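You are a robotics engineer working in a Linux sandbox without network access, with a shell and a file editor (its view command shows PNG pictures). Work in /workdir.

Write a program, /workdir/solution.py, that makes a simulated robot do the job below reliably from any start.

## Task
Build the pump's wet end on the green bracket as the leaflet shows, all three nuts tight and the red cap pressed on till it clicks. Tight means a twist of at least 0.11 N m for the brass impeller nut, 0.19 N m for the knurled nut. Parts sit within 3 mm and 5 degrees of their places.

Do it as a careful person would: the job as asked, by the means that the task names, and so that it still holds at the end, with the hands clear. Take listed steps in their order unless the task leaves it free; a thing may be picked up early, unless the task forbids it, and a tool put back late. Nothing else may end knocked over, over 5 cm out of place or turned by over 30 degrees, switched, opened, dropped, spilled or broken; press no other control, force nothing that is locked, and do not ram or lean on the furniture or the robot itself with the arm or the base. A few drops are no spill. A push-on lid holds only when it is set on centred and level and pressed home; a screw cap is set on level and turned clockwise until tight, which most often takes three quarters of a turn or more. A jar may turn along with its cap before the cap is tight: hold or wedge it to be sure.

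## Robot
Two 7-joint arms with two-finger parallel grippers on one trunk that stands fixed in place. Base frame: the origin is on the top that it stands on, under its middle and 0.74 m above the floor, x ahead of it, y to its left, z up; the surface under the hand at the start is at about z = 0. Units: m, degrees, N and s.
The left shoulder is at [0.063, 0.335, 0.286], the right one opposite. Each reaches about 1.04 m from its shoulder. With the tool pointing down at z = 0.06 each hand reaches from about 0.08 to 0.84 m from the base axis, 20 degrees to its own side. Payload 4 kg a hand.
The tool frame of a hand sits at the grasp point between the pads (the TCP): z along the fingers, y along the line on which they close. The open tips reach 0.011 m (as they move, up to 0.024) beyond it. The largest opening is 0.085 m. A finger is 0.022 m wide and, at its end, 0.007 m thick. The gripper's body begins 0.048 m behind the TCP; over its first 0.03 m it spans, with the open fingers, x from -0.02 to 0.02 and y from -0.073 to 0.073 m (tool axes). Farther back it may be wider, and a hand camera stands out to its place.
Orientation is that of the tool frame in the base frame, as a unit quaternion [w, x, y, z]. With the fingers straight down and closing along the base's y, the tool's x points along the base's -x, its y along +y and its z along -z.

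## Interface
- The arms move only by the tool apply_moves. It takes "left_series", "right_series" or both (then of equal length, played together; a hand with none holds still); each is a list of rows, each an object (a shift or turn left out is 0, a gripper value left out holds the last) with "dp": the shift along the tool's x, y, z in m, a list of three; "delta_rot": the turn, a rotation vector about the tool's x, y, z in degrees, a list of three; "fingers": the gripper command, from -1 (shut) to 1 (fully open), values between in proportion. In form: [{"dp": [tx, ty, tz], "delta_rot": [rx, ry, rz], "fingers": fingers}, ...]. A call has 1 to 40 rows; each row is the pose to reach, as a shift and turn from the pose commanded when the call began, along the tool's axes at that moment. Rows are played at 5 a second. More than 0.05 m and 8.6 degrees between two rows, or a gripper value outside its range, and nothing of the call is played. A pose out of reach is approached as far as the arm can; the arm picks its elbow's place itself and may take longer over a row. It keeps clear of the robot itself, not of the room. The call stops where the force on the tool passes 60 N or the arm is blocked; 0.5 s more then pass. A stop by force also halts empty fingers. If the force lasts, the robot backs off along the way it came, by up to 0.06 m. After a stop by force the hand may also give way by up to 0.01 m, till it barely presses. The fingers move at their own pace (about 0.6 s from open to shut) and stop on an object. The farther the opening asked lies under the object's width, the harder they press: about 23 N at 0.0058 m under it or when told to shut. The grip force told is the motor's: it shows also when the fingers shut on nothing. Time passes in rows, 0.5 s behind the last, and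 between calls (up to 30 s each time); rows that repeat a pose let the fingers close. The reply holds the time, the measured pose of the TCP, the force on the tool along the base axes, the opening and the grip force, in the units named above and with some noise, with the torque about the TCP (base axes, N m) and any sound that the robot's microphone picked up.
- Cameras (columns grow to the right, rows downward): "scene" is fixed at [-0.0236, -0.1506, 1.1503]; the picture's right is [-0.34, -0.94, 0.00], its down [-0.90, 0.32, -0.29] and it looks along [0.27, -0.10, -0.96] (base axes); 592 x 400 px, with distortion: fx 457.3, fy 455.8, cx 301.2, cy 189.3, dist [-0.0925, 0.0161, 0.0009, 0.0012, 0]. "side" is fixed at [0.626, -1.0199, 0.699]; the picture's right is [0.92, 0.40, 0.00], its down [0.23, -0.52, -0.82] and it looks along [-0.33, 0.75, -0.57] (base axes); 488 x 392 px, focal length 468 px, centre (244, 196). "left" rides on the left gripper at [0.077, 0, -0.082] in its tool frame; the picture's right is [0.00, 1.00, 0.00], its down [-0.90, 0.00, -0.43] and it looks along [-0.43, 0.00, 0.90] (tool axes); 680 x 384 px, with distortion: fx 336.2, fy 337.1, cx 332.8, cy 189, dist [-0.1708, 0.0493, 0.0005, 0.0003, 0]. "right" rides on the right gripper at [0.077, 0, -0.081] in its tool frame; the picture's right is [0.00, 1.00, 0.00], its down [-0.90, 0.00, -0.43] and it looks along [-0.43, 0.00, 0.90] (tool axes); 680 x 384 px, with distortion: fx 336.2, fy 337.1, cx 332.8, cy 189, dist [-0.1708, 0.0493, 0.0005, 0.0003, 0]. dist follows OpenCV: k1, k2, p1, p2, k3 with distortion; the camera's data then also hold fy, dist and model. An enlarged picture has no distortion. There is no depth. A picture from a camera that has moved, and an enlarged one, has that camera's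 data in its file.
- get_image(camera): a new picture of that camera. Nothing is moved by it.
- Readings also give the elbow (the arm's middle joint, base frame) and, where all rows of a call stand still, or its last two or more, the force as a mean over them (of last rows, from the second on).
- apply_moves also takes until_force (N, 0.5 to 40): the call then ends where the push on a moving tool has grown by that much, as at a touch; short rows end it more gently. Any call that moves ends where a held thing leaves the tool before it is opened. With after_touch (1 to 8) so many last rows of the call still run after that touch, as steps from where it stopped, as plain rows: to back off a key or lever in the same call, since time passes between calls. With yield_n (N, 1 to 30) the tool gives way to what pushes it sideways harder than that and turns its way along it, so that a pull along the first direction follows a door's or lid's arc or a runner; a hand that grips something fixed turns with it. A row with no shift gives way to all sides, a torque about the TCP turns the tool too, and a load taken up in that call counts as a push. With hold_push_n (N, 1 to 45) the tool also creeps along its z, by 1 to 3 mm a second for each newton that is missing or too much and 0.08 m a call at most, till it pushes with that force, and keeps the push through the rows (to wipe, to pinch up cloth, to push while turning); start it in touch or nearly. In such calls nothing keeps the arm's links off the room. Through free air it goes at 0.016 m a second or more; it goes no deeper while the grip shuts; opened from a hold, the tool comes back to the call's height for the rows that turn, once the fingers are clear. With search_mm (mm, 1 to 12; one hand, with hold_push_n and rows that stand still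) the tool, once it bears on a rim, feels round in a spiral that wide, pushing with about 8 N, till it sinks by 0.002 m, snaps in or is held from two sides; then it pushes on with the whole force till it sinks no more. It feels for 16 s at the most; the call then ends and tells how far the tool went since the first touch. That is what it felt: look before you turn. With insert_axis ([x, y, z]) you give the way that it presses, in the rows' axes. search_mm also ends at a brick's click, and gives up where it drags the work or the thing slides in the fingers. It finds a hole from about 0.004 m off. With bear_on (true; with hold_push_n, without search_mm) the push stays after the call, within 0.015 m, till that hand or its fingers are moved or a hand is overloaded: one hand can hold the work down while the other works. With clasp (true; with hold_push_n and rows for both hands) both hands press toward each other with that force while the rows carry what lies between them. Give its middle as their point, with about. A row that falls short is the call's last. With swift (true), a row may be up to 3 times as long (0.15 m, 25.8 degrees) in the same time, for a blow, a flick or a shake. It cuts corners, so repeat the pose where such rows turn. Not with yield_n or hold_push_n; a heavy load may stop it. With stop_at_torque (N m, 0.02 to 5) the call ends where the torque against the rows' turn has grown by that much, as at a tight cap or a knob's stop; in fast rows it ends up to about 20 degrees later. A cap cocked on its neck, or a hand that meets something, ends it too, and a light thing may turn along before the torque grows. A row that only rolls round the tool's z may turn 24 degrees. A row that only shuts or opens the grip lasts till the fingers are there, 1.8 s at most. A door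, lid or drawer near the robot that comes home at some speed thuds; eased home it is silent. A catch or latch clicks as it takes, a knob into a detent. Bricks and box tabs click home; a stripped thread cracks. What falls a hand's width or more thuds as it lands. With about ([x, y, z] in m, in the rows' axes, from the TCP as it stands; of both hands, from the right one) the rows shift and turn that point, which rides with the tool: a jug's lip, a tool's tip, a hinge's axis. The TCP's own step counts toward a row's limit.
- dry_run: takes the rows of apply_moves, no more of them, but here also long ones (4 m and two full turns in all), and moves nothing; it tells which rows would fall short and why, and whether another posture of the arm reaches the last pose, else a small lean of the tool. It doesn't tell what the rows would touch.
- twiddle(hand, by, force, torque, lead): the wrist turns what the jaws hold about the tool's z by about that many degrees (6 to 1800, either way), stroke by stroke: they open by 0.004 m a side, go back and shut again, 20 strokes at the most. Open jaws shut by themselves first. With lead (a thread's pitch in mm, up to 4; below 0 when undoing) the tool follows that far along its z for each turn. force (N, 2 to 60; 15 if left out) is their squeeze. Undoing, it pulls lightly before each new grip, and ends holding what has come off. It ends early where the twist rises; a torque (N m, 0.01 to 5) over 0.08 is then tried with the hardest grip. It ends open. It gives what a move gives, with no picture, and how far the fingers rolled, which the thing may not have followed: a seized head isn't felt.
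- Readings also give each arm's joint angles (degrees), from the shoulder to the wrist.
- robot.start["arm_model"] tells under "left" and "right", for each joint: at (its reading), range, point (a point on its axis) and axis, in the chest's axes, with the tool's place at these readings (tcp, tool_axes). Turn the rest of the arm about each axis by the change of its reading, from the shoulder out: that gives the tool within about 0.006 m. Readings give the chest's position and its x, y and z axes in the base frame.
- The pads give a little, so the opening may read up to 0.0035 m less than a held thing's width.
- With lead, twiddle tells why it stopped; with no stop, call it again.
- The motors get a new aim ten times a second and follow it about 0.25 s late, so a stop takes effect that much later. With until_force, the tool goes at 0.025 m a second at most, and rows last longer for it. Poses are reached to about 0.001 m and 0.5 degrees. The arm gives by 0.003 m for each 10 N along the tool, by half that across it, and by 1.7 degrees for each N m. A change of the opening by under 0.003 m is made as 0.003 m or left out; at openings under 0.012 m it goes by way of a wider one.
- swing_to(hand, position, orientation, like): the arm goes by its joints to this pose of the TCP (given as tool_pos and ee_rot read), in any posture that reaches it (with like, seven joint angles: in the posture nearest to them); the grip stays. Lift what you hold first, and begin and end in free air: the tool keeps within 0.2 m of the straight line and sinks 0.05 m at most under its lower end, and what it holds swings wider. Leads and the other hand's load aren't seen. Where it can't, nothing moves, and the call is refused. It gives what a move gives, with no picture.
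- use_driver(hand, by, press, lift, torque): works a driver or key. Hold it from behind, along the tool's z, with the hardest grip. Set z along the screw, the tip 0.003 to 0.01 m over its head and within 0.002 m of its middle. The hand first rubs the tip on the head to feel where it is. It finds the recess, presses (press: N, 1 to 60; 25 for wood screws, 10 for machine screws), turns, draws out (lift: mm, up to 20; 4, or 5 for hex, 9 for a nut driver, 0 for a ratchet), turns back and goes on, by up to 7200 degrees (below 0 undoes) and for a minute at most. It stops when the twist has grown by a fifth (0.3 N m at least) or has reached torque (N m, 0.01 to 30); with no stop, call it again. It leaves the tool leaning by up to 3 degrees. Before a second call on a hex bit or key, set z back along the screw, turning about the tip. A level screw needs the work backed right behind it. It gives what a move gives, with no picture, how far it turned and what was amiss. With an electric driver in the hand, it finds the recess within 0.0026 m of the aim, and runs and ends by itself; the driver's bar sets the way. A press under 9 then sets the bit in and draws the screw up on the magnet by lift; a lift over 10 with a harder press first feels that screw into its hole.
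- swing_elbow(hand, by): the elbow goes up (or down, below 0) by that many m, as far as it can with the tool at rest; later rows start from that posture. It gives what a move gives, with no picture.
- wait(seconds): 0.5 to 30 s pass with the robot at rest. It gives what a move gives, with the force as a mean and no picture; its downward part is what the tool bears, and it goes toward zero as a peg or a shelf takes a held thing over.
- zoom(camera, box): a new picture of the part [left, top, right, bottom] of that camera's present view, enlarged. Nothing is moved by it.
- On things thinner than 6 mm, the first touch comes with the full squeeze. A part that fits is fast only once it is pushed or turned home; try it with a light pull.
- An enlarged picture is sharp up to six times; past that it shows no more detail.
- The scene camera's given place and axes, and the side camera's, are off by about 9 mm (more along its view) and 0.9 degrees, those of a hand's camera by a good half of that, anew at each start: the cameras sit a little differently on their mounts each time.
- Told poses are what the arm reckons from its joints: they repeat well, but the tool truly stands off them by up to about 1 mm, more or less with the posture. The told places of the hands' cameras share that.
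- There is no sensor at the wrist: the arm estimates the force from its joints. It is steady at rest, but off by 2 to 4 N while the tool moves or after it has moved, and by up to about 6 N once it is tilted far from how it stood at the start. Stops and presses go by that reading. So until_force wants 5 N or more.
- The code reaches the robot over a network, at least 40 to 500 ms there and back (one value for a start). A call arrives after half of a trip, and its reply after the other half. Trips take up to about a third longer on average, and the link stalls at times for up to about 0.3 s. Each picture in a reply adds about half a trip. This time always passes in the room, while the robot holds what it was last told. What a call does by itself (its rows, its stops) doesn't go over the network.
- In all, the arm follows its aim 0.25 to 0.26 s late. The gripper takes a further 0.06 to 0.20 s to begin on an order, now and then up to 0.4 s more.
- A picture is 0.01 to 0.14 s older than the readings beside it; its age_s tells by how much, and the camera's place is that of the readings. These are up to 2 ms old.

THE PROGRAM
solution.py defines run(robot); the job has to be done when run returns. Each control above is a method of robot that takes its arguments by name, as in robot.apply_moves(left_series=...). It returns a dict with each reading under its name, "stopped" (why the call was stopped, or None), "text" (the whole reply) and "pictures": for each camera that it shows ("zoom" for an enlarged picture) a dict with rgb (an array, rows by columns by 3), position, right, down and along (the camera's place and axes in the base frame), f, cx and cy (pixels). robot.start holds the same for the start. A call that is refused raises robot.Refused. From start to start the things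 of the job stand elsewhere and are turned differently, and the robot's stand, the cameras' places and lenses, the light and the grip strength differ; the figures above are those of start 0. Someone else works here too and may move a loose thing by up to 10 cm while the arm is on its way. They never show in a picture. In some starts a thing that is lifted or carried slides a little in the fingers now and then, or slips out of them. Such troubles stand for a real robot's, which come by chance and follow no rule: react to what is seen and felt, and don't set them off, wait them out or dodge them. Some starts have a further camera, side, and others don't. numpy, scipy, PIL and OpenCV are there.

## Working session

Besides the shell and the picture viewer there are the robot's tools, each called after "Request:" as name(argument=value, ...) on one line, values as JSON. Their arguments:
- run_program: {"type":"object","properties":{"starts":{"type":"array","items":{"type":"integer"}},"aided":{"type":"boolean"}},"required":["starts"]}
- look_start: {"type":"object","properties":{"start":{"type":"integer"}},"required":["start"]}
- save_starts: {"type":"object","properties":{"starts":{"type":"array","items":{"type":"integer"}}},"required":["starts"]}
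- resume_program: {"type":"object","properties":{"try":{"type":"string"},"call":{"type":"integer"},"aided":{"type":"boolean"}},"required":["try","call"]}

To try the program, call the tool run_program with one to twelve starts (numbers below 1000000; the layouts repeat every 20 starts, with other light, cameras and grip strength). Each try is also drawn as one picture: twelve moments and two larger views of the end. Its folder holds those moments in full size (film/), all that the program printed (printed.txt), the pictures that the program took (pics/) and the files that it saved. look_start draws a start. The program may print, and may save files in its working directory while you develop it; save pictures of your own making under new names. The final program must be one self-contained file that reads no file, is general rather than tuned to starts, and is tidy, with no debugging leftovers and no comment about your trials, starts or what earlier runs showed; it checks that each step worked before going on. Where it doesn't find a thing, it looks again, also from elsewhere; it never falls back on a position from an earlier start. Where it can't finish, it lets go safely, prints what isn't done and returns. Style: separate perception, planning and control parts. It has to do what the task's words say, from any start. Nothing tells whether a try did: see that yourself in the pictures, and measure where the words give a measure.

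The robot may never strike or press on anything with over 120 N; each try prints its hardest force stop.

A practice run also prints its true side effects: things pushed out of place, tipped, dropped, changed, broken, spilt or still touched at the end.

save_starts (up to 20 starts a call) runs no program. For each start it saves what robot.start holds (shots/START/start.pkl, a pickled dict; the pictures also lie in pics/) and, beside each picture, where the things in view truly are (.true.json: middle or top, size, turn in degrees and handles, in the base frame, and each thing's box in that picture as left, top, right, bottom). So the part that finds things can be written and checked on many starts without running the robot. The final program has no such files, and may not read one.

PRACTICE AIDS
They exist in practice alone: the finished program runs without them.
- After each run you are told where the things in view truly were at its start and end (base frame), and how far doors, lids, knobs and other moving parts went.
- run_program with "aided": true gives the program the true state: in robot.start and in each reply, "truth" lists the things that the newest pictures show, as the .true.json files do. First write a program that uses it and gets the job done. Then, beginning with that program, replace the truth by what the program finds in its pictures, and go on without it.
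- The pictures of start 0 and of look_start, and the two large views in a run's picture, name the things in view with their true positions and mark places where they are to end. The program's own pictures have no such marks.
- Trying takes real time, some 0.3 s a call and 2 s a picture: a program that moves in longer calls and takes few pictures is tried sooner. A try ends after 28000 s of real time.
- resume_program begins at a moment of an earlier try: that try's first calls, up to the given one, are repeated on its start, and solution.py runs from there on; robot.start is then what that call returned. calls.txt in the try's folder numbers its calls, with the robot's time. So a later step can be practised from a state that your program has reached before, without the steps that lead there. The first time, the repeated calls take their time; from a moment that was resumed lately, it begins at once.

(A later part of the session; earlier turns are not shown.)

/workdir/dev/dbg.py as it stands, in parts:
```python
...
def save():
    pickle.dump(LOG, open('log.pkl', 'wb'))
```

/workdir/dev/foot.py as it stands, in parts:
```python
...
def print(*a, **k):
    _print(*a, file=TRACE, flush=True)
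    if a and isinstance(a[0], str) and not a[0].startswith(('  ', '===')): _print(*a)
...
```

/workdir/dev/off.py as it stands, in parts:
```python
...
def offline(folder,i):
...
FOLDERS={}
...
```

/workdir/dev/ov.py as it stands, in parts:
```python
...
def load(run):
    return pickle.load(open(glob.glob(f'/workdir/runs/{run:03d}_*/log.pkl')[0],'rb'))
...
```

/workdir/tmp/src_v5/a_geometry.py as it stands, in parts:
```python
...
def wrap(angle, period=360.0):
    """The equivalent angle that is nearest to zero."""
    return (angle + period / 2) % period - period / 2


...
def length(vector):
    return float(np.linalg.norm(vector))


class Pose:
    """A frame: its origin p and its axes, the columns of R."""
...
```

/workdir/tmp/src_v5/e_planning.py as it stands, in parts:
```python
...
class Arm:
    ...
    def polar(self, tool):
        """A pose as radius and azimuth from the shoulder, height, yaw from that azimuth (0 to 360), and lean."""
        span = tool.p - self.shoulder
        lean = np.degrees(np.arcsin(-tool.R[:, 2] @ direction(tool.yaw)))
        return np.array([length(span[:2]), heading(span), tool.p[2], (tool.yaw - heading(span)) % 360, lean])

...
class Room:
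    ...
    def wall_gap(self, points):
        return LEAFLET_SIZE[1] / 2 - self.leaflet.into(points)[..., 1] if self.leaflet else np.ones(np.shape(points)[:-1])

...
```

Request:
run_program(starts=[72,73,74,75,76,78,79,80], aided=true)

```text
start 72: the program ran to its end; ended at 1269 s after 510 calls; force stops 0; side effects: none; picture: runs/036_start72/film.png
truly, at the start (base frame, m): ceramic seal ring middle [0.274, 0.298, 0.005], turned 20.0 degrees; spring seal middle [0.27, -0.077, 0.008], turned -90.0 degrees; steel seal chamber middle [0.427, 0.197, 0.014], turned 118.0 degrees; impeller middle [0.19, 0.36, 0.011], turned 104.0 degrees; impeller middle [0.202, 0.223, 0.011], turned 12.0 degrees; impeller middle [0.101, 0.151, 0.011], turned 59.0 degrees; diffuser ring middle [0.202, -0.26, 0.013], turned -174.0 degrees; diffuser ring middle [0.141, -0.136, 0.013], turned -90.0 degrees; inlet cover middle [0.393, -0.189, 0.027], turned -87.0 degrees; brass impeller nut middle [0.319, -0.154, 0.008], turned 7.0 degrees; knurled nut middle [0.297, -0.306, 0.009], turned 18.0 degrees; knurled nut middle [0.229, -0.184, 0.009], turned 93.0 degrees; red dust cap middle [0.122, 0.059, 0.008], turned -152.0 degrees; diffuser carton middle [0.59, 0.58, 0.06], turned -86.0 degrees; leaflet middle [0.588, 0.031, 0.133], turned -90.0 degrees
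truly, at the end (base frame, m): ceramic seal ring middle [0.271, 0.05, 0.038], turned 4.0 degrees; spring seal middle [0.27, 0.05, 0.051], turned 82.0 degrees; steel seal chamber middle [0.27, 0.05, 0.048], turned 103.0 degrees; impeller middle [0.27, 0.05, 0.114], turned 29.0 degrees; impeller middle [0.27, 0.05, 0.07], turned 89.0 degrees; diffuser ring middle [0.27, 0.05, 0.092], turned 176.0 degrees; diffuser ring middle [0.27, 0.049, 0.07], turned -139.0 degrees; inlet cover middle [0.27, 0.049, 0.129], turned -90.0 degrees; brass impeller nut middle [0.27, 0.05, 0.134], turned 77.0 degrees; knurled nut middle [0.27, -0.002, 0.127], turned 163.0 degrees; knurled nut middle [0.27, 0.102, 0.126], turned 80.0 degrees; red dust cap middle [0.27, 0.049, 0.152], turned -134.0 degrees
The wet end is built.
real 877 cpu 41

start 73: the program ran to its end; ended at 1355 s after 602 calls; force stops 0; side effects: none; picture: runs/036_start73/film.png
truly, at the start (base frame, m): ceramic seal ring middle [0.473, -0.084, 0.005], turned 74.0 degrees; spring seal middle [0.403, 0.152, 0.008], turned 164.0 degrees; steel seal chamber middle [0.124, -0.117, 0.014], turned 4.0 degrees; impeller middle [0.171, 0.21, 0.011], turned 12.0 degrees; impeller middle [0.414, -0.017, 0.011], turned 100.0 degrees; impeller middle [0.239, -0.031, 0.011], turned 143.0 degrees; diffuser ring middle [0.417, -0.2, 0.013], turned -76.0 degrees; diffuser ring middle [0.119, -0.565, 0.013], turned -113.0 degrees; inlet cover middle [0.167, -0.392, 0.027], turned -72.0 degrees; brass impeller nut middle [0.42, -0.36, 0.008], turned 39.0 degrees; knurled nut middle [0.222, -0.237, 0.009], turned -12.0 degrees; knurled nut middle [0.132, -0.218, 0.009], turned -89.0 degrees; red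 dust cap middle [0.443, -0.286, 0.008], turned 155.0 degrees; leaflet middle [0.633, -0.143, 0.133], turned -90.0 degrees
truly, at the end (base frame, m): ceramic seal ring middle [0.32, -0.2, 0.038], turned 177.0 degrees; spring seal middle [0.32, -0.2, 0.051], turned 127.0 degrees; steel seal chamber middle [0.32, -0.201, 0.048], turned 6.0 degrees; impeller middle [0.32, -0.2, 0.114], turned 88.0 degrees; impeller middle [0.32, -0.2, 0.07], turned 88.0 degrees; impeller middle [0.32, -0.2, 0.092], turned -152.0 degrees; diffuser ring middle [0.32, -0.2, 0.071], turned -157.0 degrees; diffuser ring middle [0.32, -0.199, 0.092], turned 25.0 degrees; inlet cover middle [0.32, -0.199, 0.129], turned -91.0 degrees; knurled nut middle [0.32, -0.252, 0.127], turned 122.0 degrees; knurled nut middle [0.32, -0.148, 0.126], turned 161.0 degrees; red dust cap middle [0.32, -0.199, 0.152], turned 140.0 degrees; leaflet middle [0.633, -0.143, 0.133], turned -90.0 degrees
Trouble with the impeller: it lies askew in the fingers.
Trouble with the inlet cover: the inlet cover left the fingers.
The wet end is built.
real 1032 cpu 56

start 74: the program ran to its end; ended at 1225 s after 511 calls; force stops 0; side effects: none; picture: runs/036_start74/film.png
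truly, at the start (base frame, m): ceramic seal ring middle [0.281, 0.182, 0.005], turned -96.0 degrees; spring seal middle [0.079, 0.031, 0.008], turned 43.0 degrees; steel seal chamber middle [0.022, 0.179, 0.014], turned 23.0 degrees; impeller middle [0.225, 0.403, 0.011], turned -152.0 degrees; impeller middle [0.198, 0.231, 0.011], turned -27.0 degrees; impeller middle [0.401, 0.173, 0.011], turned -70.0 degrees; diffuser ring middle [0.131, -0.069, 0.013], turned -117.0 degrees; diffuser ring middle [0.17, 0.039, 0.013], turned -97.0 degrees; inlet cover middle [0.353, -0.342, 0.027], turned 105.0 degrees; brass impeller nut middle [0.383, 0.092, 0.008], turned -8.0 degrees; knurled nut middle [0.275, -0.342, 0.009], turned 159.0 degrees; knurled nut middle [0.324, -0.098, 0.009], turned 112.0 degrees; red dust cap middle [0.272, -0.207, 0.008], turned -152.0 degrees; leaflet middle [0.572, 0.058, 0.133], turned -89.0 degrees; diffuser carton middle [0.59, 0.58, 0.06], turned -86.0 degrees
truly, at the end (base frame, m): ceramic seal ring middle [0.27, 0.05, 0.038], turned -118.0 degrees; spring seal middle [0.27, 0.05, 0.051], turned -21.0 degrees; steel seal chamber middle [0.27, 0.049, 0.048], turned -172.0 degrees; impeller middle [0.27, 0.05, 0.092], turned 89.0 degrees; impeller middle [0.27, 0.05, 0.114], turned -91.0 degrees; impeller middle [0.27, 0.05, 0.07], turned -32.0 degrees; diffuser ring middle [0.27, 0.049, 0.071], turned -153.0 degrees; diffuser ring middle [0.27, 0.05, 0.093], turned 32.0 degrees; inlet cover middle [0.27, 0.051, 0.129], turned -90.0 degrees; brass impeller nut middle [0.27, 0.05, 0.133], turned 60.0 degrees; knurled nut middle [0.27, 0.102, 0.126], turned 154.0 degrees; knurled nut middle [0.27, -0.002, 0.127], turned 19.0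 degrees; red dust cap middle [0.27, 0.051, 0.152], turned -145.0 degrees; leaflet middle [0.572, 0.058, 0.133], turned -89.0 degrees
The wet end is built.
real 944 cpu 47

start 75: the program ran to its end; ended at 1226 s after 465 calls; force stops 0; side effects: none; picture: runs/036_start75/film.png
truly, at the start (base frame, m): ceramic seal ring middle [0.16, 0.061, 0.005], turned 127.0 degrees; spring seal middle [0.107, -0.123, 0.008], turned 54.0 degrees; steel seal chamber middle [0.235, -0.049, 0.014], turned 60.0 degrees; impeller middle [0.636, -0.179, 0.011], turned -142.0 degrees; impeller middle [0.443, 0.029, 0.011], turned 45.0 degrees; impeller middle [0.315, -0.098, 0.011], turned -155.0 degrees; diffuser ring middle [0.351, -0.351, 0.013], turned -51.0 degrees; diffuser ring middle [0.612, -0.282, 0.013], turned -139.0 degrees; inlet cover middle [0.748, -0.423, 0.027], turned -145.0 degrees; brass impeller nut middle [0.365, -0.032, 0.008], turned 86.0 degrees; knurled nut middle [0.632, -0.361, 0.009], turned -33.0 degrees; knurled nut middle [0.526, -0.457, 0.009], turned 45.0 degrees; red dust cap middle [0.557, -0.095, 0.008], turned 24.0 degrees; leaflet middle [0.672, 0.006, 0.133], turned -46.0 degrees
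truly, at the end (base frame, m): spring seal middle [0.439, -0.198, 0.051], turned 17.0 degrees; steel seal chamber middle [0.439, -0.198, 0.048], turned -76.0 degrees; impeller middle [0.439, -0.198, 0.092], turned -47.0 degrees; impeller middle [0.438, -0.198, 0.114], turned -168.0 degrees; impeller middle [0.438, -0.198, 0.07], turned -107.0 degrees; diffuser ring middle [0.438, -0.198, 0.092], turned -101.0 degrees; diffuser ring middle [0.439, -0.198, 0.07], turned -115.0 degrees; inlet cover middle [0.438, -0.197, 0.129], turned -45.0 degrees; brass impeller nut middle [0.438, -0.198, 0.133], turned 125.0 degrees; knurled nut middle [0.475, -0.235, 0.127], turned 108.0 degrees; knurled nut middle [0.402, -0.161, 0.126], turned 59.0 degrees; red dust cap middle [0.438, -0.197, 0.152], turned 143.0 degrees
The wet end is built.
real 866 cpu 43

start 76: the program ran to its end; ended at 1277 s after 511 calls; force stops 0; side effects: none; picture: runs/036_start76/film.png
truly, at the start (base frame, m): ceramic seal ring middle [0.329, 0.395, 0.005], turned -162.0 degrees; spring seal middle [0.194, 0.347, 0.008], turned 66.0 degrees; steel seal chamber middle [0.164, 0.417, 0.014], turned -71.0 degrees; impeller middle [0.45, 0.15, 0.011], turned 0.0 degrees; impeller middle [0.452, 0.3, 0.011], turned 114.0 degrees; impeller middle [0.252, 0.256, 0.011], turned -71.0 degrees; diffuser ring middle [0.189, -0.262, 0.013], turned 65.0 degrees; diffuser ring middle [0.378, -0.228, 0.013], turned 118.0 degrees; inlet cover middle [0.182, 0.068, 0.027], turned -27.0 degrees; brass impeller nut middle [0.431, 0.221, 0.008], turned 57.0 degrees; knurled nut middle [0.442, 0.037, 0.009], turned -34.0 degrees; knurled nut middle [0.289, -0.141, 0.009], turned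 -138.0 degrees; red dust cap middle [0.476, -0.129, 0.008], turned -169.0 degrees; leaflet middle [0.629, 0.136, 0.133], turned -91.0 degrees
truly, at the end (base frame, m): ceramic seal ring middle [0.32, 0.099, 0.038], turned 131.0 degrees; spring seal middle [0.32, 0.1, 0.051], turned -5.0 degrees; steel seal chamber middle [0.319, 0.099, 0.048], turned -116.0 degrees; impeller middle [0.32, 0.1, 0.092], turned 28.0 degrees; impeller middle [0.32, 0.1, 0.07], turned -31.0 degrees; impeller middle [0.32, 0.1, 0.114], turned -91.0 degrees; diffuser ring middle [0.319, 0.1, 0.092], turned 91.0 degrees; diffuser ring middle [0.319, 0.1, 0.071], turned 97.0 degrees; inlet cover middle [0.319, 0.1, 0.129], turned -90.0 degrees; brass impeller nut middle [0.32, 0.1, 0.134], turned -174.0 degrees; knurled nut middle [0.32, 0.152, 0.126], turned -74.0 degrees; knurled nut middle [0.32, 0.048, 0.127], turned 60.0 degrees; red dust cap middle [0.319, 0.1, 0.152], turned 176.0 degrees
Trouble with the diffuser ring: the diffuser ring left the fingers.
Trouble with the knurled nuts: it turns too hard, or the strokes slip, at about 0.20 N m.
The wet end is built.
real 1024 cpu 47

start 78: the program ran to its end; ended at 1272 s after 526 calls; force stops 0; side effects: none; picture: runs/036_start78/film.png
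truly, at the start (base frame, m): ceramic seal ring middle [0.379, -0.395, 0.005], turned -150.0 degrees; spring seal middle [0.316, 0.031, 0.008], turned 40.0 degrees; steel seal chamber middle [0.27, -0.024, 0.014], turned -130.0 degrees; impeller middle [0.302, 0.111, 0.011], turned 2.0 degrees; impeller middle [0.193, -0.232, 0.011], turned 109.0 degrees; impeller middle [0.363, -0.068, 0.011], turned -103.0 degrees; diffuser ring middle [0.356, -0.304, 0.013], turned -52.0 degrees; diffuser ring middle [0.513, -0.338, 0.013], turned -145.0 degrees; inlet cover middle [0.514, -0.129, 0.027], turned 169.0 degrees; brass impeller nut middle [0.425, 0.045, 0.008], turned -154.0 degrees; knurled nut middle [0.541, -0.58, 0.009], turned 123.0 degrees; knurled nut middle [0.588, -0.241, 0.009], turned -62.0 degrees; red dust cap middle [0.536, -0.503, 0.008], turned 38.0 degrees; leaflet middle [0.658, 0.01, 0.133], turned -46.0 degrees
truly, at the end (base frame, m): ceramic seal ring middle [0.439, -0.197, 0.038], turned -105.0 degrees; spring seal middle [0.439, -0.198, 0.051], turned -50.0 degrees; steel seal chamber middle [0.439, -0.198, 0.048], turned -86.0 degrees; impeller middle [0.439, -0.198, 0.092], turned 12.0 degrees; impeller middle [0.439, -0.198, 0.114], turned 11.0 degrees; impeller middle [0.438, -0.198, 0.07], turned -108.0 degrees; diffuser ring middle [0.438, -0.199, 0.092], turned 28.0 degrees; diffuser ring middle [0.439, -0.199, 0.07], turned -136.0 degrees; inlet cover middle [0.438, -0.199, 0.129], turned 135.0 degrees; brass impeller nut middle [0.438, -0.198, 0.133], turned -47.0 degrees; knurled nut middle [0.475, -0.235, 0.126], turned -52.0 degrees; knurled nut middle [0.402, -0.161, 0.126], turned 14.0 degrees; red dust cap middle [0.438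, -0.199, 0.152], turned 68.0 degrees
Trouble with the brass nut: it turns too hard, or the strokes slip, at about 0.10 N m.
Trouble with the knurled nut: the robot refused swing_to: it found no way there; nothing moved.
The wet end is built.
real 887 cpu 53

start 79: the program ran to its end; ended at 1594 s after 816 calls; force stops 0; side effects: none; picture: runs/036_start79/film.png
truly, at the start (base frame, m): ceramic seal ring middle [0.241, -0.131, 0.005], turned -28.0 degrees; spring seal middle [0.395, 0.131, 0.008], turned 128.0 degrees; steel seal chamber middle [0.346, -0.109, 0.014], turned -107.0 degrees; impeller middle [0.247, -0.039, 0.011], turned 103.0 degrees; impeller middle [0.224, 0.038, 0.011], turned 143.0 degrees; impeller middle [0.086, 0.09, 0.011], turned 82.0 degrees; diffuser ring middle [0.558, -0.099, 0.013], turned 13.0 degrees; diffuser ring middle [0.79, 0.078, 0.013], turned 104.0 degrees; inlet cover middle [0.575, 0.08, 0.027], turned -31.0 degrees; brass impeller nut middle [0.692, -0.236, 0.008], turned 175.0 degrees; knurled nut middle [0.439, -0.144, 0.009], turned 157.0 degrees; knurled nut middle [0.627, -0.114, 0.009], turned -128.0 degrees; red dust cap middle [0.48, 0.184, 0.008], turned 90.0 degrees; leaflet middle [0.444, 0.327, 0.133], turned 1.0 degrees
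truly, at the end (base frame, m): ceramic seal ring middle [0.4, 0.021, 0.038], turned -93.0 degrees; spring seal middle [0.4, 0.02, 0.051], turned 32.0 degrees; steel seal chamber middle [0.4, 0.02, 0.048], turned -140.0 degrees; impeller middle [0.4, 0.02, 0.092], turned 117.0 degrees; impeller middle [0.4, 0.02, 0.07], turned 177.0 degrees; impeller middle [0.4, 0.02, 0.114], turned 177.0 degrees; diffuser ring middle [0.4, 0.021, 0.071], turned 18.0 degrees; diffuser ring middle [0.4, 0.02, 0.093], turned 92.0 degrees; inlet cover middle [0.399, 0.02, 0.129], turned -1.0 degrees; brass impeller nut middle [0.4, 0.02, 0.133], turned 1.0 degrees; knurled nut middle [0.452, 0.02, 0.127], turned 41.0 degrees; knurled nut middle [0.348, 0.02, 0.126], turned 178.0 degrees; red dust cap middle [0.399, 0.02, 0.152], turned 140.0 degrees; leaflet middle [0.444, 0.327, 0.133], turned 1.0 degrees
Trouble with the diffuser ring: the diffuser ring left the fingers.
Trouble with the impeller: the arm fell short.
Trouble with the impeller: the arm fell short.
Trouble with the impeller: the arm fell short.
Trouble with the impeller: it is no longer as it was.
Trouble with the impeller: the arm fell short.
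Trouble with the impeller: it is no longer as it was.
Trouble with the brass nut: the arm fell short.
Trouble with the brass nut: it lies askew in the fingers.
Trouble with the knurled nut: the knurled nut left the fingers.
The wet end is built.
real 1151 cpu 89

start 80: the program ran to its end; ended at 1301 s after 499 calls; force stops 0; side effects: none; picture: runs/036_start80/film.png
truly, at the start (base frame, m): ceramic seal ring middle [0.322, 0.009, 0.005], turned -21.0 degrees; spring seal middle [0.243, -0.159, 0.008], turned 63.0 degrees; steel seal chamber middle [0.12, 0.189, 0.014], turned 18.0 degrees; impeller middle [0.108, -0.118, 0.011], turned -20.0 degrees; impeller middle [0.16, -0.17, 0.011], turned 139.0 degrees; impeller middle [0.19, -0.092, 0.011], turned -131.0 degrees; diffuser ring middle [0.275, -0.426, 0.013], turned 15.0 degrees; diffuser ring middle [0.56, -0.439, 0.013], turned 135.0 degrees; inlet cover middle [0.58, -0.252, 0.027], turned 70.0 degrees; brass impeller nut middle [0.5, -0.164, 0.008], turned 28.0 degrees; knurled nut middle [0.715, -0.413, 0.009], turned -132.0 degrees; knurled nut middle [0.473, -0.293, 0.009], turned 126.0 degrees; red dust cap middle [0.461, -0.03, 0.008], turned 44.0 degrees; leaflet middle [0.586, 0.077, 0.133], turned -46.0 degrees
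truly, at the end (base frame, m): ceramic seal ring middle [0.367, -0.127, 0.038], turned 166.0 degrees; spring seal middle [0.368, -0.127, 0.051], turned 78.0 degrees; steel seal chamber middle [0.367, -0.128, 0.048], turned 108.0 degrees; impeller middle [0.368, -0.127, 0.092], turned -48.0 degrees; impeller middle [0.368, -0.127, 0.114], turned 71.0 degrees; impeller middle [0.368, -0.127, 0.07], turned -168.0 degrees; diffuser ring middle [0.367, -0.128, 0.092], turned 35.0 degrees; diffuser ring middle [0.367, -0.128, 0.071], turned 114.0 degrees; inlet cover middle [0.368, -0.128, 0.129], turned -45.0 degrees; brass impeller nut middle [0.368, -0.127, 0.133], turned 82.0 degrees; knurled nut middle [0.405, -0.164, 0.127], turned 93.0 degrees; knurled nut middle [0.331, -0.09, 0.126], turned 157.0 degrees; red dust cap middle [0.367, -0.128, 0.152], turned 93.0 degrees; leaflet middle [0.586, 0.077, 0.133], turned -46.0 degrees
The wet end is built.
real 903 cpu 56
```

```bash
cd /workdir; for s in 76 78; do echo "-- $s"; grep -a "twidd\|Trouble\|=== step \(8\|9\|1[0-2]\)" runs/036_start$s/trace.txt | sed -E 's/ F=\[[^]]*\]//; s/ q=\[[^]]*\]//; s/twidd . n=0//' | cut -c1-330; done; grep -a -i "nut" runs/036_start76/printed.txt | cut -c1-400 | tail -5
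```

```text
-- 76
Trouble with the diffuser ring: the diffuser ring left the fingers.
=== step 8 brass nut call 283 real 292
  #312 t=494.8  {'by': 900.0, 'force': 15, 'torque': 0.13, 'lead': 1.25} p=[319.6, 100.4, 154.6] yaw=160.0 w=25.2 {'fingers rolled': 900.0, 'strokes': 6}
  #320 t=568.4  {'by': 900.0, 'force': 15, 'torque': 0.13, 'lead': 1.25} p=[319.4, 100.4, 151.8] yaw=159.4 w=25.2 {'fingers rolled': 900.0, 'strokes': 6}
  #326 t=594.3  {'by': 647.54, 'force': 15, 'torque': 0.13, 'lead': 1.25} p=[319.4, 100.5, 151.9] yaw=-136.4 w=25.2 {'stopped': 'the twist at the wrist rose to the torque asked for', 'fingers rolled': 167.0, 'strokes': 3}
  #328 t=608.0  {'by': 60.0, 'force': 15, 'torque': 0.19, 'lead': 1.25} p=[319.1, 100.2, 151.7] yaw=-83.5 w=25.2 {'stopped': 'the twist at the wrist rose to the torque asked for', 'fingers rolled': 2.0, 'strokes': 2}
=== step 9 inlet cover call 330 real 440
=== step 10 knurled nut call 356 real 463
  #386 t=752.0  {'by': 900.0, 'force': 15, 'torque': 0.22, 'lead': 1.0} p=[320.3, 48.1, 152.1] yaw=159.7 w=36.0 {'fingers rolled': 900.0, 'strokes': 6}
  #393 t=812.8  {'by': 736.75, 'force': 15, 'torque': 0.22, 'lead': 1.0} p=[319.7, 48.2, 151.9] yaw=142.7 w=36.0 {'fingers rolled': 737.0, 'strokes': 5}
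=== step 11 knurled nut call 394 real 578
  #423 t=919.5  {'by': 900.0, 'force': 15, 'torque': 0.22, 'lead': 1.0} p=[319.2, 152.8, 152.8] yaw=140.5 w=38.1 {'fingers rolled': 900.0, 'strokes': 6}
  #430 t=978.7  {'by': 687.18, 'force': 15, 'torque': 0.22, 'lead': 1.0} p=[319.4, 152.3, 153.7] yaw=173.7 w=38.1 {'fingers rolled': 687.0, 'strokes': 5}
  #439 t=1036.7  {'by': 693.31, 'force': 15, 'torque': 0.22, 'lead': 1.0} p=[319.6, 152.1, 150.5] yaw=-160.7 w=37.4 {'stopped': 'the twist at the wrist rose to the torque asked for', 'fingers rolled': 503.0, 'strokes': 5}
  #441 t=1054.2  {'by': 60.0, 'force': 15, 'torque': 0.32, 'lead': 1.0} p=[319.8, 152.1, 150.2] yaw=-165.9 w=38.5 {'fingers rolled': 60.0, 'strokes': 2}
  #443 t=1069.3  {'by': 60.0, 'force': 15, 'torque': 0.22, 'lead': 1.0} p=[319.5, 152.1, 150.0] yaw=-128.8 w=38.1 {'stopped': 'the twist at the wrist rose to the torque asked for', 'fingers rolled': 22.0, 'strokes': 2}
  #453 t=1102.3  {'by': 550.77, 'force': 15, 'torque': 0.22, 'lead': 1.0} p=[319.6, 48.2, 151.7] yaw=179.5 w=36.4 {'stopped': 'it turns too hard, or the strokes slip, at about 0.20 N m', 'fingers rolled': 111.0, 'strokes': 3}
Trouble with the knurled nuts: it turns too hard, or the strokes slip, at about 0.20 N m.
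  #462 t=1130.2  {'by': 360.0, 'force': 15, 'torque': 0.22, 'lead': 1.0} p=[318.6, 152.5, 151.0] yaw=-20.8 w=38.1 {'stopped': 'the twist at the wrist rose to the torque asked for', 'fingers rolled': 18.0, 'strokes': 2}
  #464 t=1147.6  {'by': 60.0, 'force': 15, 'torque': 0.32, 'lead': 1.0} p=[319.7, 152.3, 150.7] yaw=-143.6 w=38.1 {'fingers rolled': 60.0, 'strokes': 2}
  #466 t=1161.9  {'by': 60.0, 'force': 15, 'torque': 0.22, 'lead': 1.0} p=[319.6, 152.7, 150.9] yaw=-92.8 w=37.1 {'stopped': 'the twist at the wrist rose to the torque asked for', 'fingers rolled': 2.0, 'strokes': 2}
  #475 t=1198.5  {'by': 564.46, 'force': 15, 'torque': 0.22, 'lead': 1.0} p=[319.8, 48.5, 151.9] yaw=119.6 w=37.1 {'stopped': 'the twist at the wrist rose to the torque asked for', 'fingers rolled': 260.0, 'strokes': 3}
  #477 t=1219.0  {'by': 60.0, 'force': 15, 'torque': 0.32, 'lead': 1.0} p=[319.7, 48.4, 151.7] yaw=176.4 w=38.1 {'fingers rolled': 60.0, 'strokes': 2}
  #479 t=1233.5  {'by': 60.0, 'force': 15, 'torque': 0.22, 'lead': 1.0} p=[319.5, 48.2, 151.6] yaw=-139.0 w=37.1 {'stopped': 'the twist at the wrist rose to the torque asked for', 'fingers rolled': 12.0, 'strokes': 2}
=== step 12 red cap call 481 real 986
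-- 78
=== step 8 brass nut call 298 real 329
  #326 t=538.3  {'by': 900.0, 'force': 15, 'torque': 0.13, 'lead': 1.25} p=[438.5, -197.7, 156.0] yaw=44.8 w=25.2 {'fingers rolled': 900.0, 'strokes': 6}
  #332 t=609.5  {'by': 900.0, 'force': 15, 'torque': 0.13, 'lead': 1.25} p=[438.4, -198.0, 152.2] yaw=44.4 w=25.2 {'fingers rolled': 900.0, 'strokes': 6}
  #338 t=637.6  {'by': 697.99, 'force': 15, 'torque': 0.13, 'lead': 1.25} p=[438.4, -198.4, 151.5] yaw=45.9 w=25.2 {'stopped': 'it turns too hard, or the strokes slip, at about 0.10 N m', 'fingers rolled': 156.0, 'strokes': 3}
Trouble with the brass nut: it turns too hard, or the strokes slip, at about 0.10 N m.
  #349 t=666.6  {'by': 365.03, 'force': 15, 'torque': 0.13, 'lead': 1.25} p=[438.2, -197.9, 150.9] yaw=-179.4 w=25.2 {'stopped': 'the twist at the wrist rose to the torque asked for', 'fingers rolled': 2.0, 'strokes': 2}
  #350 t=678.8  {'by': 60.0, 'force': 15, 'torque': 0.19, 'lead': 1.25} p=[438.3, -197.9, 150.8] yaw=163.6 w=25.2 {'stopped': 'the twist at the wrist rose to the torque asked for', 'fingers rolled': 2.0, 'strokes': 2}
=== step 9 inlet cover call 352 real 488
=== step 10 knurled nut call 386 real 518
Trouble with the knurled nut: the robot refused swing_to: it found no way there; nothing moved.
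  #417 t=848.0  {'by': 900.0, 'force': 15, 'torque': 0.22, 'lead': 1.0} p=[475.1, -234.9, 152.5] yaw=114.2 w=37.7 {'fingers rolled': 900.0, 'strokes': 6}
  #423 t=919.6  {'by': 900.0, 'force': 15, 'torque': 0.22, 'lead': 1.0} p=[474.2, -234.0, 151.5] yaw=114.2 w=37.1 {'fingers rolled': 900.0, 'strokes': 6}
  #429 t=936.7  {'by': 122.98, 'force': 15, 'torque': 0.22, 'lead': 1.0} p=[474.9, -234.3, 152.6] yaw=111.2 w=37.7 {'fingers rolled': 123.0, 'strokes': 2}
=== step 11 knurled nut call 430 real 645
  #456 t=1042.4  {'by': 900.0, 'force': 15, 'torque': 0.22, 'lead': 1.0} p=[402.1, -161.6, 152.3] yaw=124.2 w=36.0 {'fingers rolled': 900.0, 'strokes': 6}
  #463 t=1116.3  {'by': 900.0, 'force': 15, 'torque': 0.22, 'lead': 1.0} p=[401.9, -161.0, 152.0] yaw=123.7 w=36.0 {'fingers rolled': 900.0, 'strokes': 6}
  #470 t=1136.8  {'by': 173.84, 'force': 15, 'torque': 0.22, 'lead': 1.0} p=[401.5, -161.0, 152.8] yaw=129.9 w=36.0 {'fingers rolled': 174.0, 'strokes': 2}
  #478 t=1168.7  {'by': 360.0, 'force': 15, 'torque': 0.22, 'lead': 1.0} p=[401.9, -160.9, 151.1] yaw=-141.4 w=37.1 {'stopped': 'the twist at the wrist rose to the torque asked for', 'fingers rolled': 116.0, 'strokes': 3}
  #479 t=1180.5  {'by': 60.0, 'force': 15, 'torque': 0.32, 'lead': 1.0} p=[401.9, -160.9, 151.0] yaw=-150.5 w=36.0 {'stopped': 'the twist at the wrist rose to the torque asked for', 'fingers rolled': 2.0, 'strokes': 2}
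  #488 t=1209.3  {'by': 360.0, 'force': 15, 'torque': 0.22, 'lead': 1.0} p=[475.4, -235.1, 151.9] yaw=-81.2 w=37.1 {'stopped': 'the twist at the wrist rose to the torque asked for', 'fingers rolled': 41.0, 'strokes': 2}
  #490 t=1224.8  {'by': 60.0, 'force': 15, 'torque': 0.32, 'lead': 1.0} p=[475.2, -234.4, 151.8] yaw=-178.9 w=37.1 {'stopped': 'the twist at the wrist rose to the torque asked for', 'fingers rolled': 21.0, 'strokes': 2}
=== step 12 red cap call 492 real 859
Trouble with the knurled nuts: it turns too hard, or the strokes slip, at about 0.20 N m.
```

```bash
cd /workdir; grep -a -B4 -A3 "fell short" runs/036_start79/trace.txt | sed -E 's/ F=\[[^]]*\]//' | cut -c1-420; grep -a -B6 -A6 "refused" runs/036_start78/trace.txt | sed -E 's/ F=\[[^]]*\]//' | cut -c1-250
```

```text
  close impeller [84.6, 88.8, -0.1] yaw=108.7 tilt=0.0 s=0.78  | true-est [1.4, 1.2, 0.1] tilt 0
  #279 t=385.8 apply r n=2  p=[84.7, 88.9, 35.3] yaw=-133.2 w=18.0 q=[58, 47, -43, 110, 48, 42, -83] 
  #280 t=386.8 apply r n=2  p=[84.4, 88.3, 90.5] yaw=-133.3 w=18.0 q=[55, 42, -49, 108, 42, 50, -78] 
  #281 t=390.8 apply r n=17  p=[243.0, 85.2, 186.7] yaw=-131.5 w=18.0 q=[64, 26, -4, 96, 2, 58, -20] {'right hand out of reach, approached as far as the arm can': 'row 9 (row 9: the arm would meet the other arm; short by 0.033 m and 4.0 degrees)'}
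Trouble with the impeller: the arm fell short.
  #282 t=391.8 apply r n=2  p=[242.8, 84.5, 206.5] yaw=-131.5 w=18.0 q=[63, 25, -4, 94, 2, 61, -20] 
  #283 dry right hand would fall short: row 1, 2, 3, 4, 5, 6, 7, 8, 9, 10, 11, 12, 13, 14, 15, 16 (row 1: the arm would meet the other arm; short by 0.038 m and 0.0 degrees; another posture of the arm reaches th
  #284 dry right hand would fall short: row 1, 2, 3, 4, 5, 6, 7, 8, 9, 10, 11, 12, 13, 14, 15, 16, 17, 18, 19 (row 1: the arm would meet the other arm; short by 0.038 m and 0.0 degrees; another posture of the ar
--
  close impeller [517.7, -231.6, 0.2] yaw=57.0 tilt=0.0 s=0.85  | true-est [1.3, -0.4, -0.2] tilt 0
  #333 t=432.2 apply r n=2  p=[517.6, -232.2, 36.0] yaw=175.6 w=17.6 q=[16, 42, 6, 102, -6, 37, -11] 
  #334 t=433.2 apply r n=2  p=[517.3, -231.1, 90.8] yaw=175.6 w=17.6 q=[16, 36, 7, 100, -6, 45, -12] 
  #335 t=438.5 apply r n=19  p=[287.1, -95.5, 187.4] yaw=-151.8 w=17.6 q=[-8, 32, -77, 116, 36, 61, -57] {'right hand out of reach, approached as far as the arm can': 'row 11 (row 11: the arm would meet the other arm; short by 0.013 m and 0.0 degrees)'}
Trouble with the impeller: the arm fell short.
  #336 t=439.5 apply r n=2  p=[286.8, -95.9, 207.6] yaw=-151.9 w=17.6 q=[-11, 30, -79, 114, 33, 64, -55] 
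  #338 t=442.4 apply r n=11  p=[394.0, -270.6, 56.5] yaw=-169.6 w=17.6 q=[-28, 44, -55, 124, 57, 43, -56] 
  #339 t=444.3 apply r n=6 {'until_force': 6} p=[393.5, -270.8, 35.7] yaw=-169.6 w=17.6 q=[-26, 46, -52, 125, 61, 40, -60] {'stopped': 'stopped in row 6 (right hand): the force on the tool changed by as much as was asked; the commanded pose now l', 'stopped in row 6 (right hand)': "the force on the tool changed by as much as was asked; the commanded pose now lies on the row's line, as far a"}
--
  close impeller [393.8, -270.8, -0.0] yaw=70.6 tilt=0.0 s=0.84  | true-est [2.2, 0.8, 0.0] tilt 0
  #354 t=463.7 apply r n=2  p=[393.9, -270.7, 35.1] yaw=-169.6 w=17.6 q=[10, 33, 0, 126, 1, 21, -1] 
  #355 t=464.6 apply r n=2  p=[393.8, -271.1, 91.1] yaw=-169.6 w=17.6 q=[9, 25, -1, 124, 1, 32, 0] 
  #356 t=471.4 apply r n=17  p=[295.6, -87.4, 185.6] yaw=-150.0 w=17.6 q=[-8, 52, -95, 115, 53, 79, -75] {'right hand out of reach, approached as far as the arm can': 'row 10 (row 10: the arm would meet the other arm; short by 0.037 m and 0.0 degrees)'}
Trouble with the impeller: the arm fell short.
  #357 t=472.4 apply r n=2  p=[295.3, -87.8, 188.4] yaw=-150.0 w=17.6 q=[-8, 52, -96, 115, 53, 79, -76] {'right hand out of reach, approached as far as the arm can': 'row 2 (row 2: the arm would meet the other arm; short by 0.017 m and 0.0 degrees)'}
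  #358 dry right hand would fall short: row 1, 2 (row 1: the arm would meet the other arm; short by 0.036 m and 3.0 degrees; another posture of the arm reaches the last pose)
  #359 dry right hand would fall short: row 1, 2, 3, 4, 5, 6 (row 1: the arm would meet the other arm; short by 0.032 m and 6.0 degrees; another posture of the arm reaches the last pose)
--
  close impeller [512.1, -236.1, 0.1] yaw=-90.5 tilt=0.0 s=0.79  | true-est [1.9, -0.9, -0.1] tilt 0
  #388 t=533.4 apply r n=2  p=[512.3, -236.0, 35.9] yaw=148.4 w=17.6 q=[35, 46, 36, 104, -38, 43, -10] 
  #389 t=534.4 apply r n=2  p=[512.1, -236.0, 90.6] yaw=148.4 w=17.6 q=[37, 40, 40, 102, -33, 50, -14] 
  #390 t=541.3 apply r n=23  p=[286.7, -96.6, 186.8] yaw=-151.3 w=17.6 q=[-8, 30, -74, 117, 34, 60, -55] {'right hand out of reach, approached as far as the arm can': 'row 15 (row 15: the arm would meet the other arm; short by 0.013 m and 0.0 degrees)'}
Trouble with the impeller: the arm fell short.
  #391 t=542.3 apply r n=2  p=[286.7, -97.0, 206.3] yaw=-151.3 w=17.6 q=[-10, 28, -77, 115, 31, 62, -52] 
  #393 t=545.2 apply r n=11  p=[394.2, -270.5, 55.8] yaw=-169.4 w=17.6 q=[-26, 42, -52, 125, 55, 40, -54] 
  #394 t=547.1 apply r n=6 {'until_force': 6} p=[394.3, -270.6, 35.6] yaw=-169.4 w=17.6 q=[-24, 45, -49, 125, 60, 38, -58] {'stopped': 'stopped in row 6 (right hand): the force on the tool changed by as much as was asked; the commanded pose now l', 'stopped in row 6 (right hand)': "the force on the tool changed by as much as was asked; the commanded pose now lies on the row's line, as far a"}
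--
  #449 t=621.4 apply r n=2  p=[690.7, -234.5, 26.5] yaw=144.0 w=16.0 q=[12, 60, 8, 60, -8, 60, -40] 
  #450 t=622.4 apply r n=2  p=[690.5, -234.7, 80.6] yaw=144.0 w=16.0 q=[12, 57, 9, 58, -8, 67, -40] 
  #451 t=631.4 apply r n=32  p=[422.8, -2.5, 171.2] yaw=-53.7 w=16.0 q=[5, 53, -72, 88, 51, 77, 43] 
  #452 t=632.2 apply r n=5  p=[421.9, -1.6, 171.5] yaw=-53.7 w=16.0 q=[6, 53, -72, 88, 51, 77, 43] {'right hand out of reach, approached as far as the arm can': 'row 1 (row 1: the arm would meet the other arm; short by 0.031 m and 4.0 degrees)'}
Trouble with the brass nut: the arm fell short.
  #453 t=634.6 apply r n=3  p=[421.5, -2.2, 200.0] yaw=-53.7 w=16.0 q=[5, 68, -99, 86, 68, 100, 32] 
  #455 t=637.7 apply r n=19  p=[414.2, -225.2, 77.2] yaw=-134.5 w=0.0 q=[-30, 69, -88, 118, 73, 79, -41] {'stopped': 'stopped in row 13 (right hand): the held thing left the tool; the commanded pose is now the measured one', 'stopped in row 13 (right hand)': 'the held thing left the tool; the commanded pose is now the measured one'}
  #456 t=640.4 apply r n=9  p=[433.3, -258.4, 420.4] yaw=-140.1 w=84.8 q=[-38, 34, -96, 74, 36, 106, -8] 
  #384 t=723.9 apply l n=2  p=[437.1, -199.2, 152.6] yaw=-164.9 w=43.5 q=[57, 55, 8, 48, -7, 78, -66] 
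  #385 t=725.5 apply l n=5  p=[436.9, -200.2, 179.9] yaw=-164.9 w=43.5 q=[57, 54, 8, 44, -6, 82, -67] 
  seated inlet cover [438.0, -199.7, 100.7] yaw=-45.3 tilt=0.1 s=0.62 off [-0.2, -0.7, -1.3]  | true-est [-0.0, 0.7, 1.3] tilt 0
=== step 10 knurled nut call 386 real 518
  #387 t=729.5 apply l n=10  p=[280.2, 20.4, 420.5] yaw=-164.9 w=43.5 q=[61, 9, 8, 76, -1, 95, -68] 
  #388 t=733.8 swing l n=0  p=[342.3, 227.8, 500.3] yaw=160.0 w=43.5 q=[30, 0, 11, 71, 0, 109, 0] 
Trouble with the knurled nut: the robot refused swing_to: it found no way there; nothing moved.
  #389 t=740.6 swing r n=0  p=[418.3, -204.5, 419.8] yaw=-161.0 w=68.0 q=[19, 9, 0, 76, 0, 95, 0] 
  #391 t=745.4 apply r n=20  p=[540.0, -579.6, 82.8] yaw=92.4 w=37.1 q=[-14, 46, 25, 84, -21, 55, -44] 
  recognise [('knurl', 0.58)] [540.0, -580.0] -> knurled nut [540.3, -580.0, -0.1] yaw=2.3 tilt=0.0 s=0.69  | true-est [0.7, 0.0, 0.6] tilt 0
  take right lean=0 yaw=92 cost=15 suits=True
  scan 1 0.1 s; missing {}
  #394 t=747.3 apply r n=3  p=[539.9, -580.1, 46.6] yaw=92.4 w=37.1 q=[-14, 49, 23, 86, -23, 50, -42] 
```

```bash
cd /workdir; cat dev/off.py | head -60; grep -a "swing l" runs/036_start79/trace.txt | cut -c1-200; grep -a -c "would meet the other arm" runs/03[36]_*/trace.txt
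```

```text
exec(open('/workdir/dev/ov.py').read())
class FakeRobot:
    Refused=RuntimeError
    def __init__(s,start): s.start=start
def offline(folder,i):
    n=int(folder.split('start')[1])%20
    f=[f for f in glob.glob('/workdir/shots/*/start.pkl') if int(f.split('/')[-2])%20==n][0]
    job=Job(FakeRobot(pickle.load(open(f,'rb')))); S=pickle.load(open(f'/workdir/runs/{folder}/state{i}.pkl','rb')); K=KINDS
    r = job.room; r.bracket, r.leaflet = Pose(*S['bracket']), Pose(*S['leaflet']); r.cartons.update(S.get('cartons', {}))
    r.loose[:] = [Thing(K[n], Pose(*p), *s) for n, p, *s in S['loose']]; r.built[:] = [Thing(K[n], Pose(*p)) for n, p, *s in S['built']]
    for s, h in job.crew.hands.items():
        d = S['hands'][s]; h.told_mount, h.mount_error, h.aim, h.opening = Pose(*d['told_mount']), Pose(*d['mount_error']), Pose(*d['aim']), d['opening']
        h.bracket = d['bracket'] and Pose(*d['bracket'])
    for s, h in job.crew.hands.items(): h.arm.parking = plan_parking(h.arm, r, job.crew.other(h).arm)
    for s, h in job.crew.hands.items():
        o = job.crew.other(h).arm; h.arm.neighbour = o.skeleton(o.elbow(o.posture(o.parking)), o.parking)
    job.crew.active = S['active'] and job.crew.hands[S['active']]
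    return job

FOLDERS={}
for f in sorted(glob.glob('/workdir/runs/0[12]*/state0.pkl')): FOLDERS[int(f.split('/')[-2].split('start')[1])%20]=f.split('/')[-2]
  #6 t=12.3 swing l n=0  p=[314.4, -4.4, 419.6] yaw=127.0 F=[1.3, 0.3, -1.8] w=85.2 q=[53, 15, 1, 68, 0, 97, 1] 
  #9 t=22.9 swing l n=0  p=[314.4, -4.4, 419.6] yaw=127.0 F=[1.3, 0.4, -2.0] w=85.2 q=[53, 15, 1, 68, 0, 97, 1] 
  #250 t=317.8 swing l n=0  p=[314.5, -4.1, 419.8] yaw=127.1 F=[1.7, -0.3, -1.5] w=68.0 q=[54, 15, 2, 68, -1, 97, 1] 
  #415 t=579.5 swing l n=0  p=[369.6, 46.8, 419.7] yaw=137.4 F=[1.0, -1.1, -1.8] w=68.0 q=[42, 15, -1, 68, 0, 97, 0] 
  #438 t=606.9 swing l n=0  p=[314.0, -4.4, 419.7] yaw=127.4 F=[-0.7, 0.7, -1.1] w=26.8 q=[53, 15, 0, 68, 0, 97, 0] 
  #470 t=662.8 swing l n=0  p=[370.2, 47.3, 419.9] yaw=137.7 F=[-0.2, -1.6, -1.0] w=26.8 q=[41, 15, -1, 68, 0, 97, 0] 
  #664 t=1173.7 swing l n=0  p=[313.9, -4.3, 419.7] yaw=127.5 F=[0.8, 1.5, -1.1] w=33.6 q=[53, 15, 1, 68, 0, 97, 0] 
  #687 t=1226.0 swing l n=0  p=[370.3, 47.4, 419.6] yaw=137.5 F=[1.7, -1.4, -2.2] w=33.6 q=[42, 15, 0, 68, 0, 97, 0] 
  #782 t=1554.8 swing l n=0 {'by': 0.3} p=[580.0, 148.5, 120.2] yaw=90.0 F=[0.5, -0.3, -2.2] w=52.8 q=[10, 44, -17, 79, 14, 59, 60] {'left hand out of reach, approached as far as the arm can': 'row 1'
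runs/033_start60/trace.txt:0
runs/033_start64/trace.txt:0
runs/033_start67/trace.txt:0
runs/033_start68/trace.txt:0
runs/033_start69/trace.txt:0
runs/033_start70/trace.txt:0
runs/033_start77/trace.txt:0
runs/033_start91/trace.txt:0
runs/036_start72/trace.txt:0
runs/036_start73/trace.txt:0
runs/036_start74/trace.txt:0
runs/036_start75/trace.txt:0
runs/036_start76/trace.txt:0
runs/036_start78/trace.txt:0
runs/036_start79/trace.txt:41
runs/036_start80/trace.txt:0
```

```bash
cd /workdir; cat > tmp/p1.py <<'EOF'
exec(open('/workdir/dev/off.py').read())
for f in sorted(glob.glob('/workdir/runs/0[23]*/state0.pkl')): FOLDERS[int(f.split('/')[-2].split('start')[1])%20]=f.split('/')[-2]
for n,f in sorted(FOLDERS.items()):
    job=offline(f,0); r=job.room; S=pickle.load(open(f'/workdir/runs/{f}/state0.pkl','rb'))
    out=[]
    for s,h in job.crew.hands.items():
        P=Pose(*S['hands'][s]['parking']) if 'parking' in S['hands'][s] else h.arm.parking
        out.append(f"{s[0]} sh{h.arm.shoulder[:2]} wall {r.wall_gap(h.arm.shoulder):.2f} park {h.arm.polar(P)[:3]} d={length((P.p-r.bracket.p)[:2]):.2f}")
    print(n,f,r.bracket.p[:2],round(wrap(r.leaflet.yaw)),*out)
EOF
python tmp/p1.py; python - <<'EOF'
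from PIL import Image
im=Image.open('/workdir/runs/036_start79/film.png'); print(im.size); im.thumbnail((1400,1400)); im.save('/workdir/tmp/a.png')
EOF
```

```text
0 036_start80 [ 0.37 -0.13] -46 l sh[0.06 0.33] wall 0.29 park [  0.3  -20.02   0.5 ] d=0.36 r sh[ 0.06 -0.33] wall 0.75 park [   0.3  -119.97    0.5 ] d=0.65
1 028_start61 [0.27 0.15] -92 l sh[0.06 0.33] wall 0.61 park [  0.3 110.    0.5] d=0.56 r sh[ 0.06 -0.33] wall 0.59 park [   0.3 -100.     0.5] d=0.82
2 028_start62 [0.27 0.05] -87 l sh[0.06 0.33] wall 0.59 park [  0.3  110.04   0.5 ] d=0.64 r sh[ 0.06 -0.33] wall 0.62 park [   0.3  -100.03    0.5 ] d=0.72
3 028_start63 [0.32 0.1 ] -89 l sh[0.06 0.33] wall 0.65 park [  0.3 110.    0.5] d=0.63 r sh[ 0.06 -0.33] wall 0.66 park [   0.3  -100.01    0.5 ] d=0.79
4 033_start64 [0.32 0.2 ] -89 l sh[0.06 0.33] wall 0.66 park [  0.3  120.03   0.5 ] d=0.56 r sh[ 0.06 -0.33] wall 0.67 park [  0.3  -99.98   0.5 ] d=0.88
5 028_start65 [ 0.22 -0.  ] -89 l sh[0.06 0.33] wall 0.56 park [  0.3  100.05   0.5 ] d=0.66 r sh[ 0.06 -0.33] wall 0.57 park [   0.3  -100.03    0.5 ] d=0.66
6 028_start66 [ 0.37 -0.13] -45 l sh[0.06 0.33] wall 0.28 park [  0.3  -19.98   0.5 ] d=0.35 r sh[ 0.06 -0.33] wall 0.75 park [   0.3  -120.05    0.5 ] d=0.65
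7 033_start67 [0.32 0.1 ] -89 l sh[0.06 0.33] wall 0.66 park [  0.3  110.02   0.5 ] d=0.63 r sh[ 0.06 -0.33] wall 0.67 park [   0.3  -100.02    0.5 ] d=0.79
8 033_start68 [0.32 0.1 ] -91 l sh[0.06 0.33] wall 0.67 park [  0.3  110.04   0.5 ] d=0.63 r sh[ 0.06 -0.33] wall 0.66 park [   0.3  -100.07    0.5 ] d=0.79
9 033_start69 [0.37 0.13] -136 l sh[0.06 0.33] wall 0.77 park [  0.3  120.02   0.5 ] d=0.65 r sh[ 0.06 -0.33] wall 0.29 park [ 0.3  20.01  0.5 ] d=0.35
10 033_start70 [0.4  0.02] -4 l sh[0.06 0.33] wall 0.10 park [  0.3  -19.95   0.5 ] d=0.22 r sh[ 0.06 -0.33] wall 0.76 park [   0.3  -110.04    0.5 ] d=0.77
11 033_start91 [0.23 0.01] -48 l sh[0.06 0.33] wall 0.32 park [  0.3  -20.04   0.5 ] d=0.24 r sh[ 0.06 -0.33] wall 0.76 park [   0.3  -100.01    0.5 ] d=0.67
12 036_start72 [0.27 0.05] -90 l sh[0.06 0.33] wall 0.63 park [ 0.3  99.98  0.5 ] d=0.63 r sh[ 0.06 -0.33] wall 0.62 park [  0.3  -99.98   0.5 ] d=0.72
13 036_start73 [ 0.32 -0.2 ] -91 l sh[0.06 0.33] wall 0.68 park [  0.3 100.    0.5] d=0.88 r sh[ 0.06 -0.33] wall 0.66 park [   0.3  -120.04    0.5 ] d=0.57
14 036_start74 [0.27 0.05] -89 l sh[0.06 0.33] wall 0.60 park [  0.3  109.99   0.5 ] d=0.64 r sh[ 0.06 -0.33] wall 0.62 park [  0.3  -99.98   0.5 ] d=0.72
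15 036_start75 [ 0.44 -0.2 ] -46 l sh[0.06 0.33] wall 0.32 park [  0.3  -19.98   0.5 ] d=0.44 r sh[ 0.06 -0.33] wall 0.77 park [   0.3  -120.05    0.5 ] d=0.66
16 036_start76 [0.32 0.1 ] -91 l sh[0.06 0.33] wall 0.67 park [  0.3  109.96   0.5 ] d=0.63 r sh[ 0.06 -0.33] wall 0.66 park [  0.3  -99.97   0.5 ] d=0.79
17 033_start77 [0.3  0.06] -135 l sh[0.06 0.33] wall 0.76 park [  0.3  110.04   0.5 ] d=0.65 r sh[ 0.06 -0.33] wall 0.30 park [ 0.3  20.01  0.5 ] d=0.29
18 036_start78 [ 0.44 -0.2 ] -47 l sh[0.06 0.33] wall 0.32 park [  0.3  -20.02   0.5 ] d=0.44 r sh[ 0.06 -0.33] wall 0.77 park [   0.3  -120.01    0.5 ] d=0.66
19 036_start79 [0.4  0.02] 1 l sh[0.06 0.33] wall 0.09 park [  0.42 -52.75   0.42] d=0.09 r sh[ 0.06 -0.33] wall 0.75 park [   0.3 -110.     0.5] d=0.77
(1280, 1000)
```

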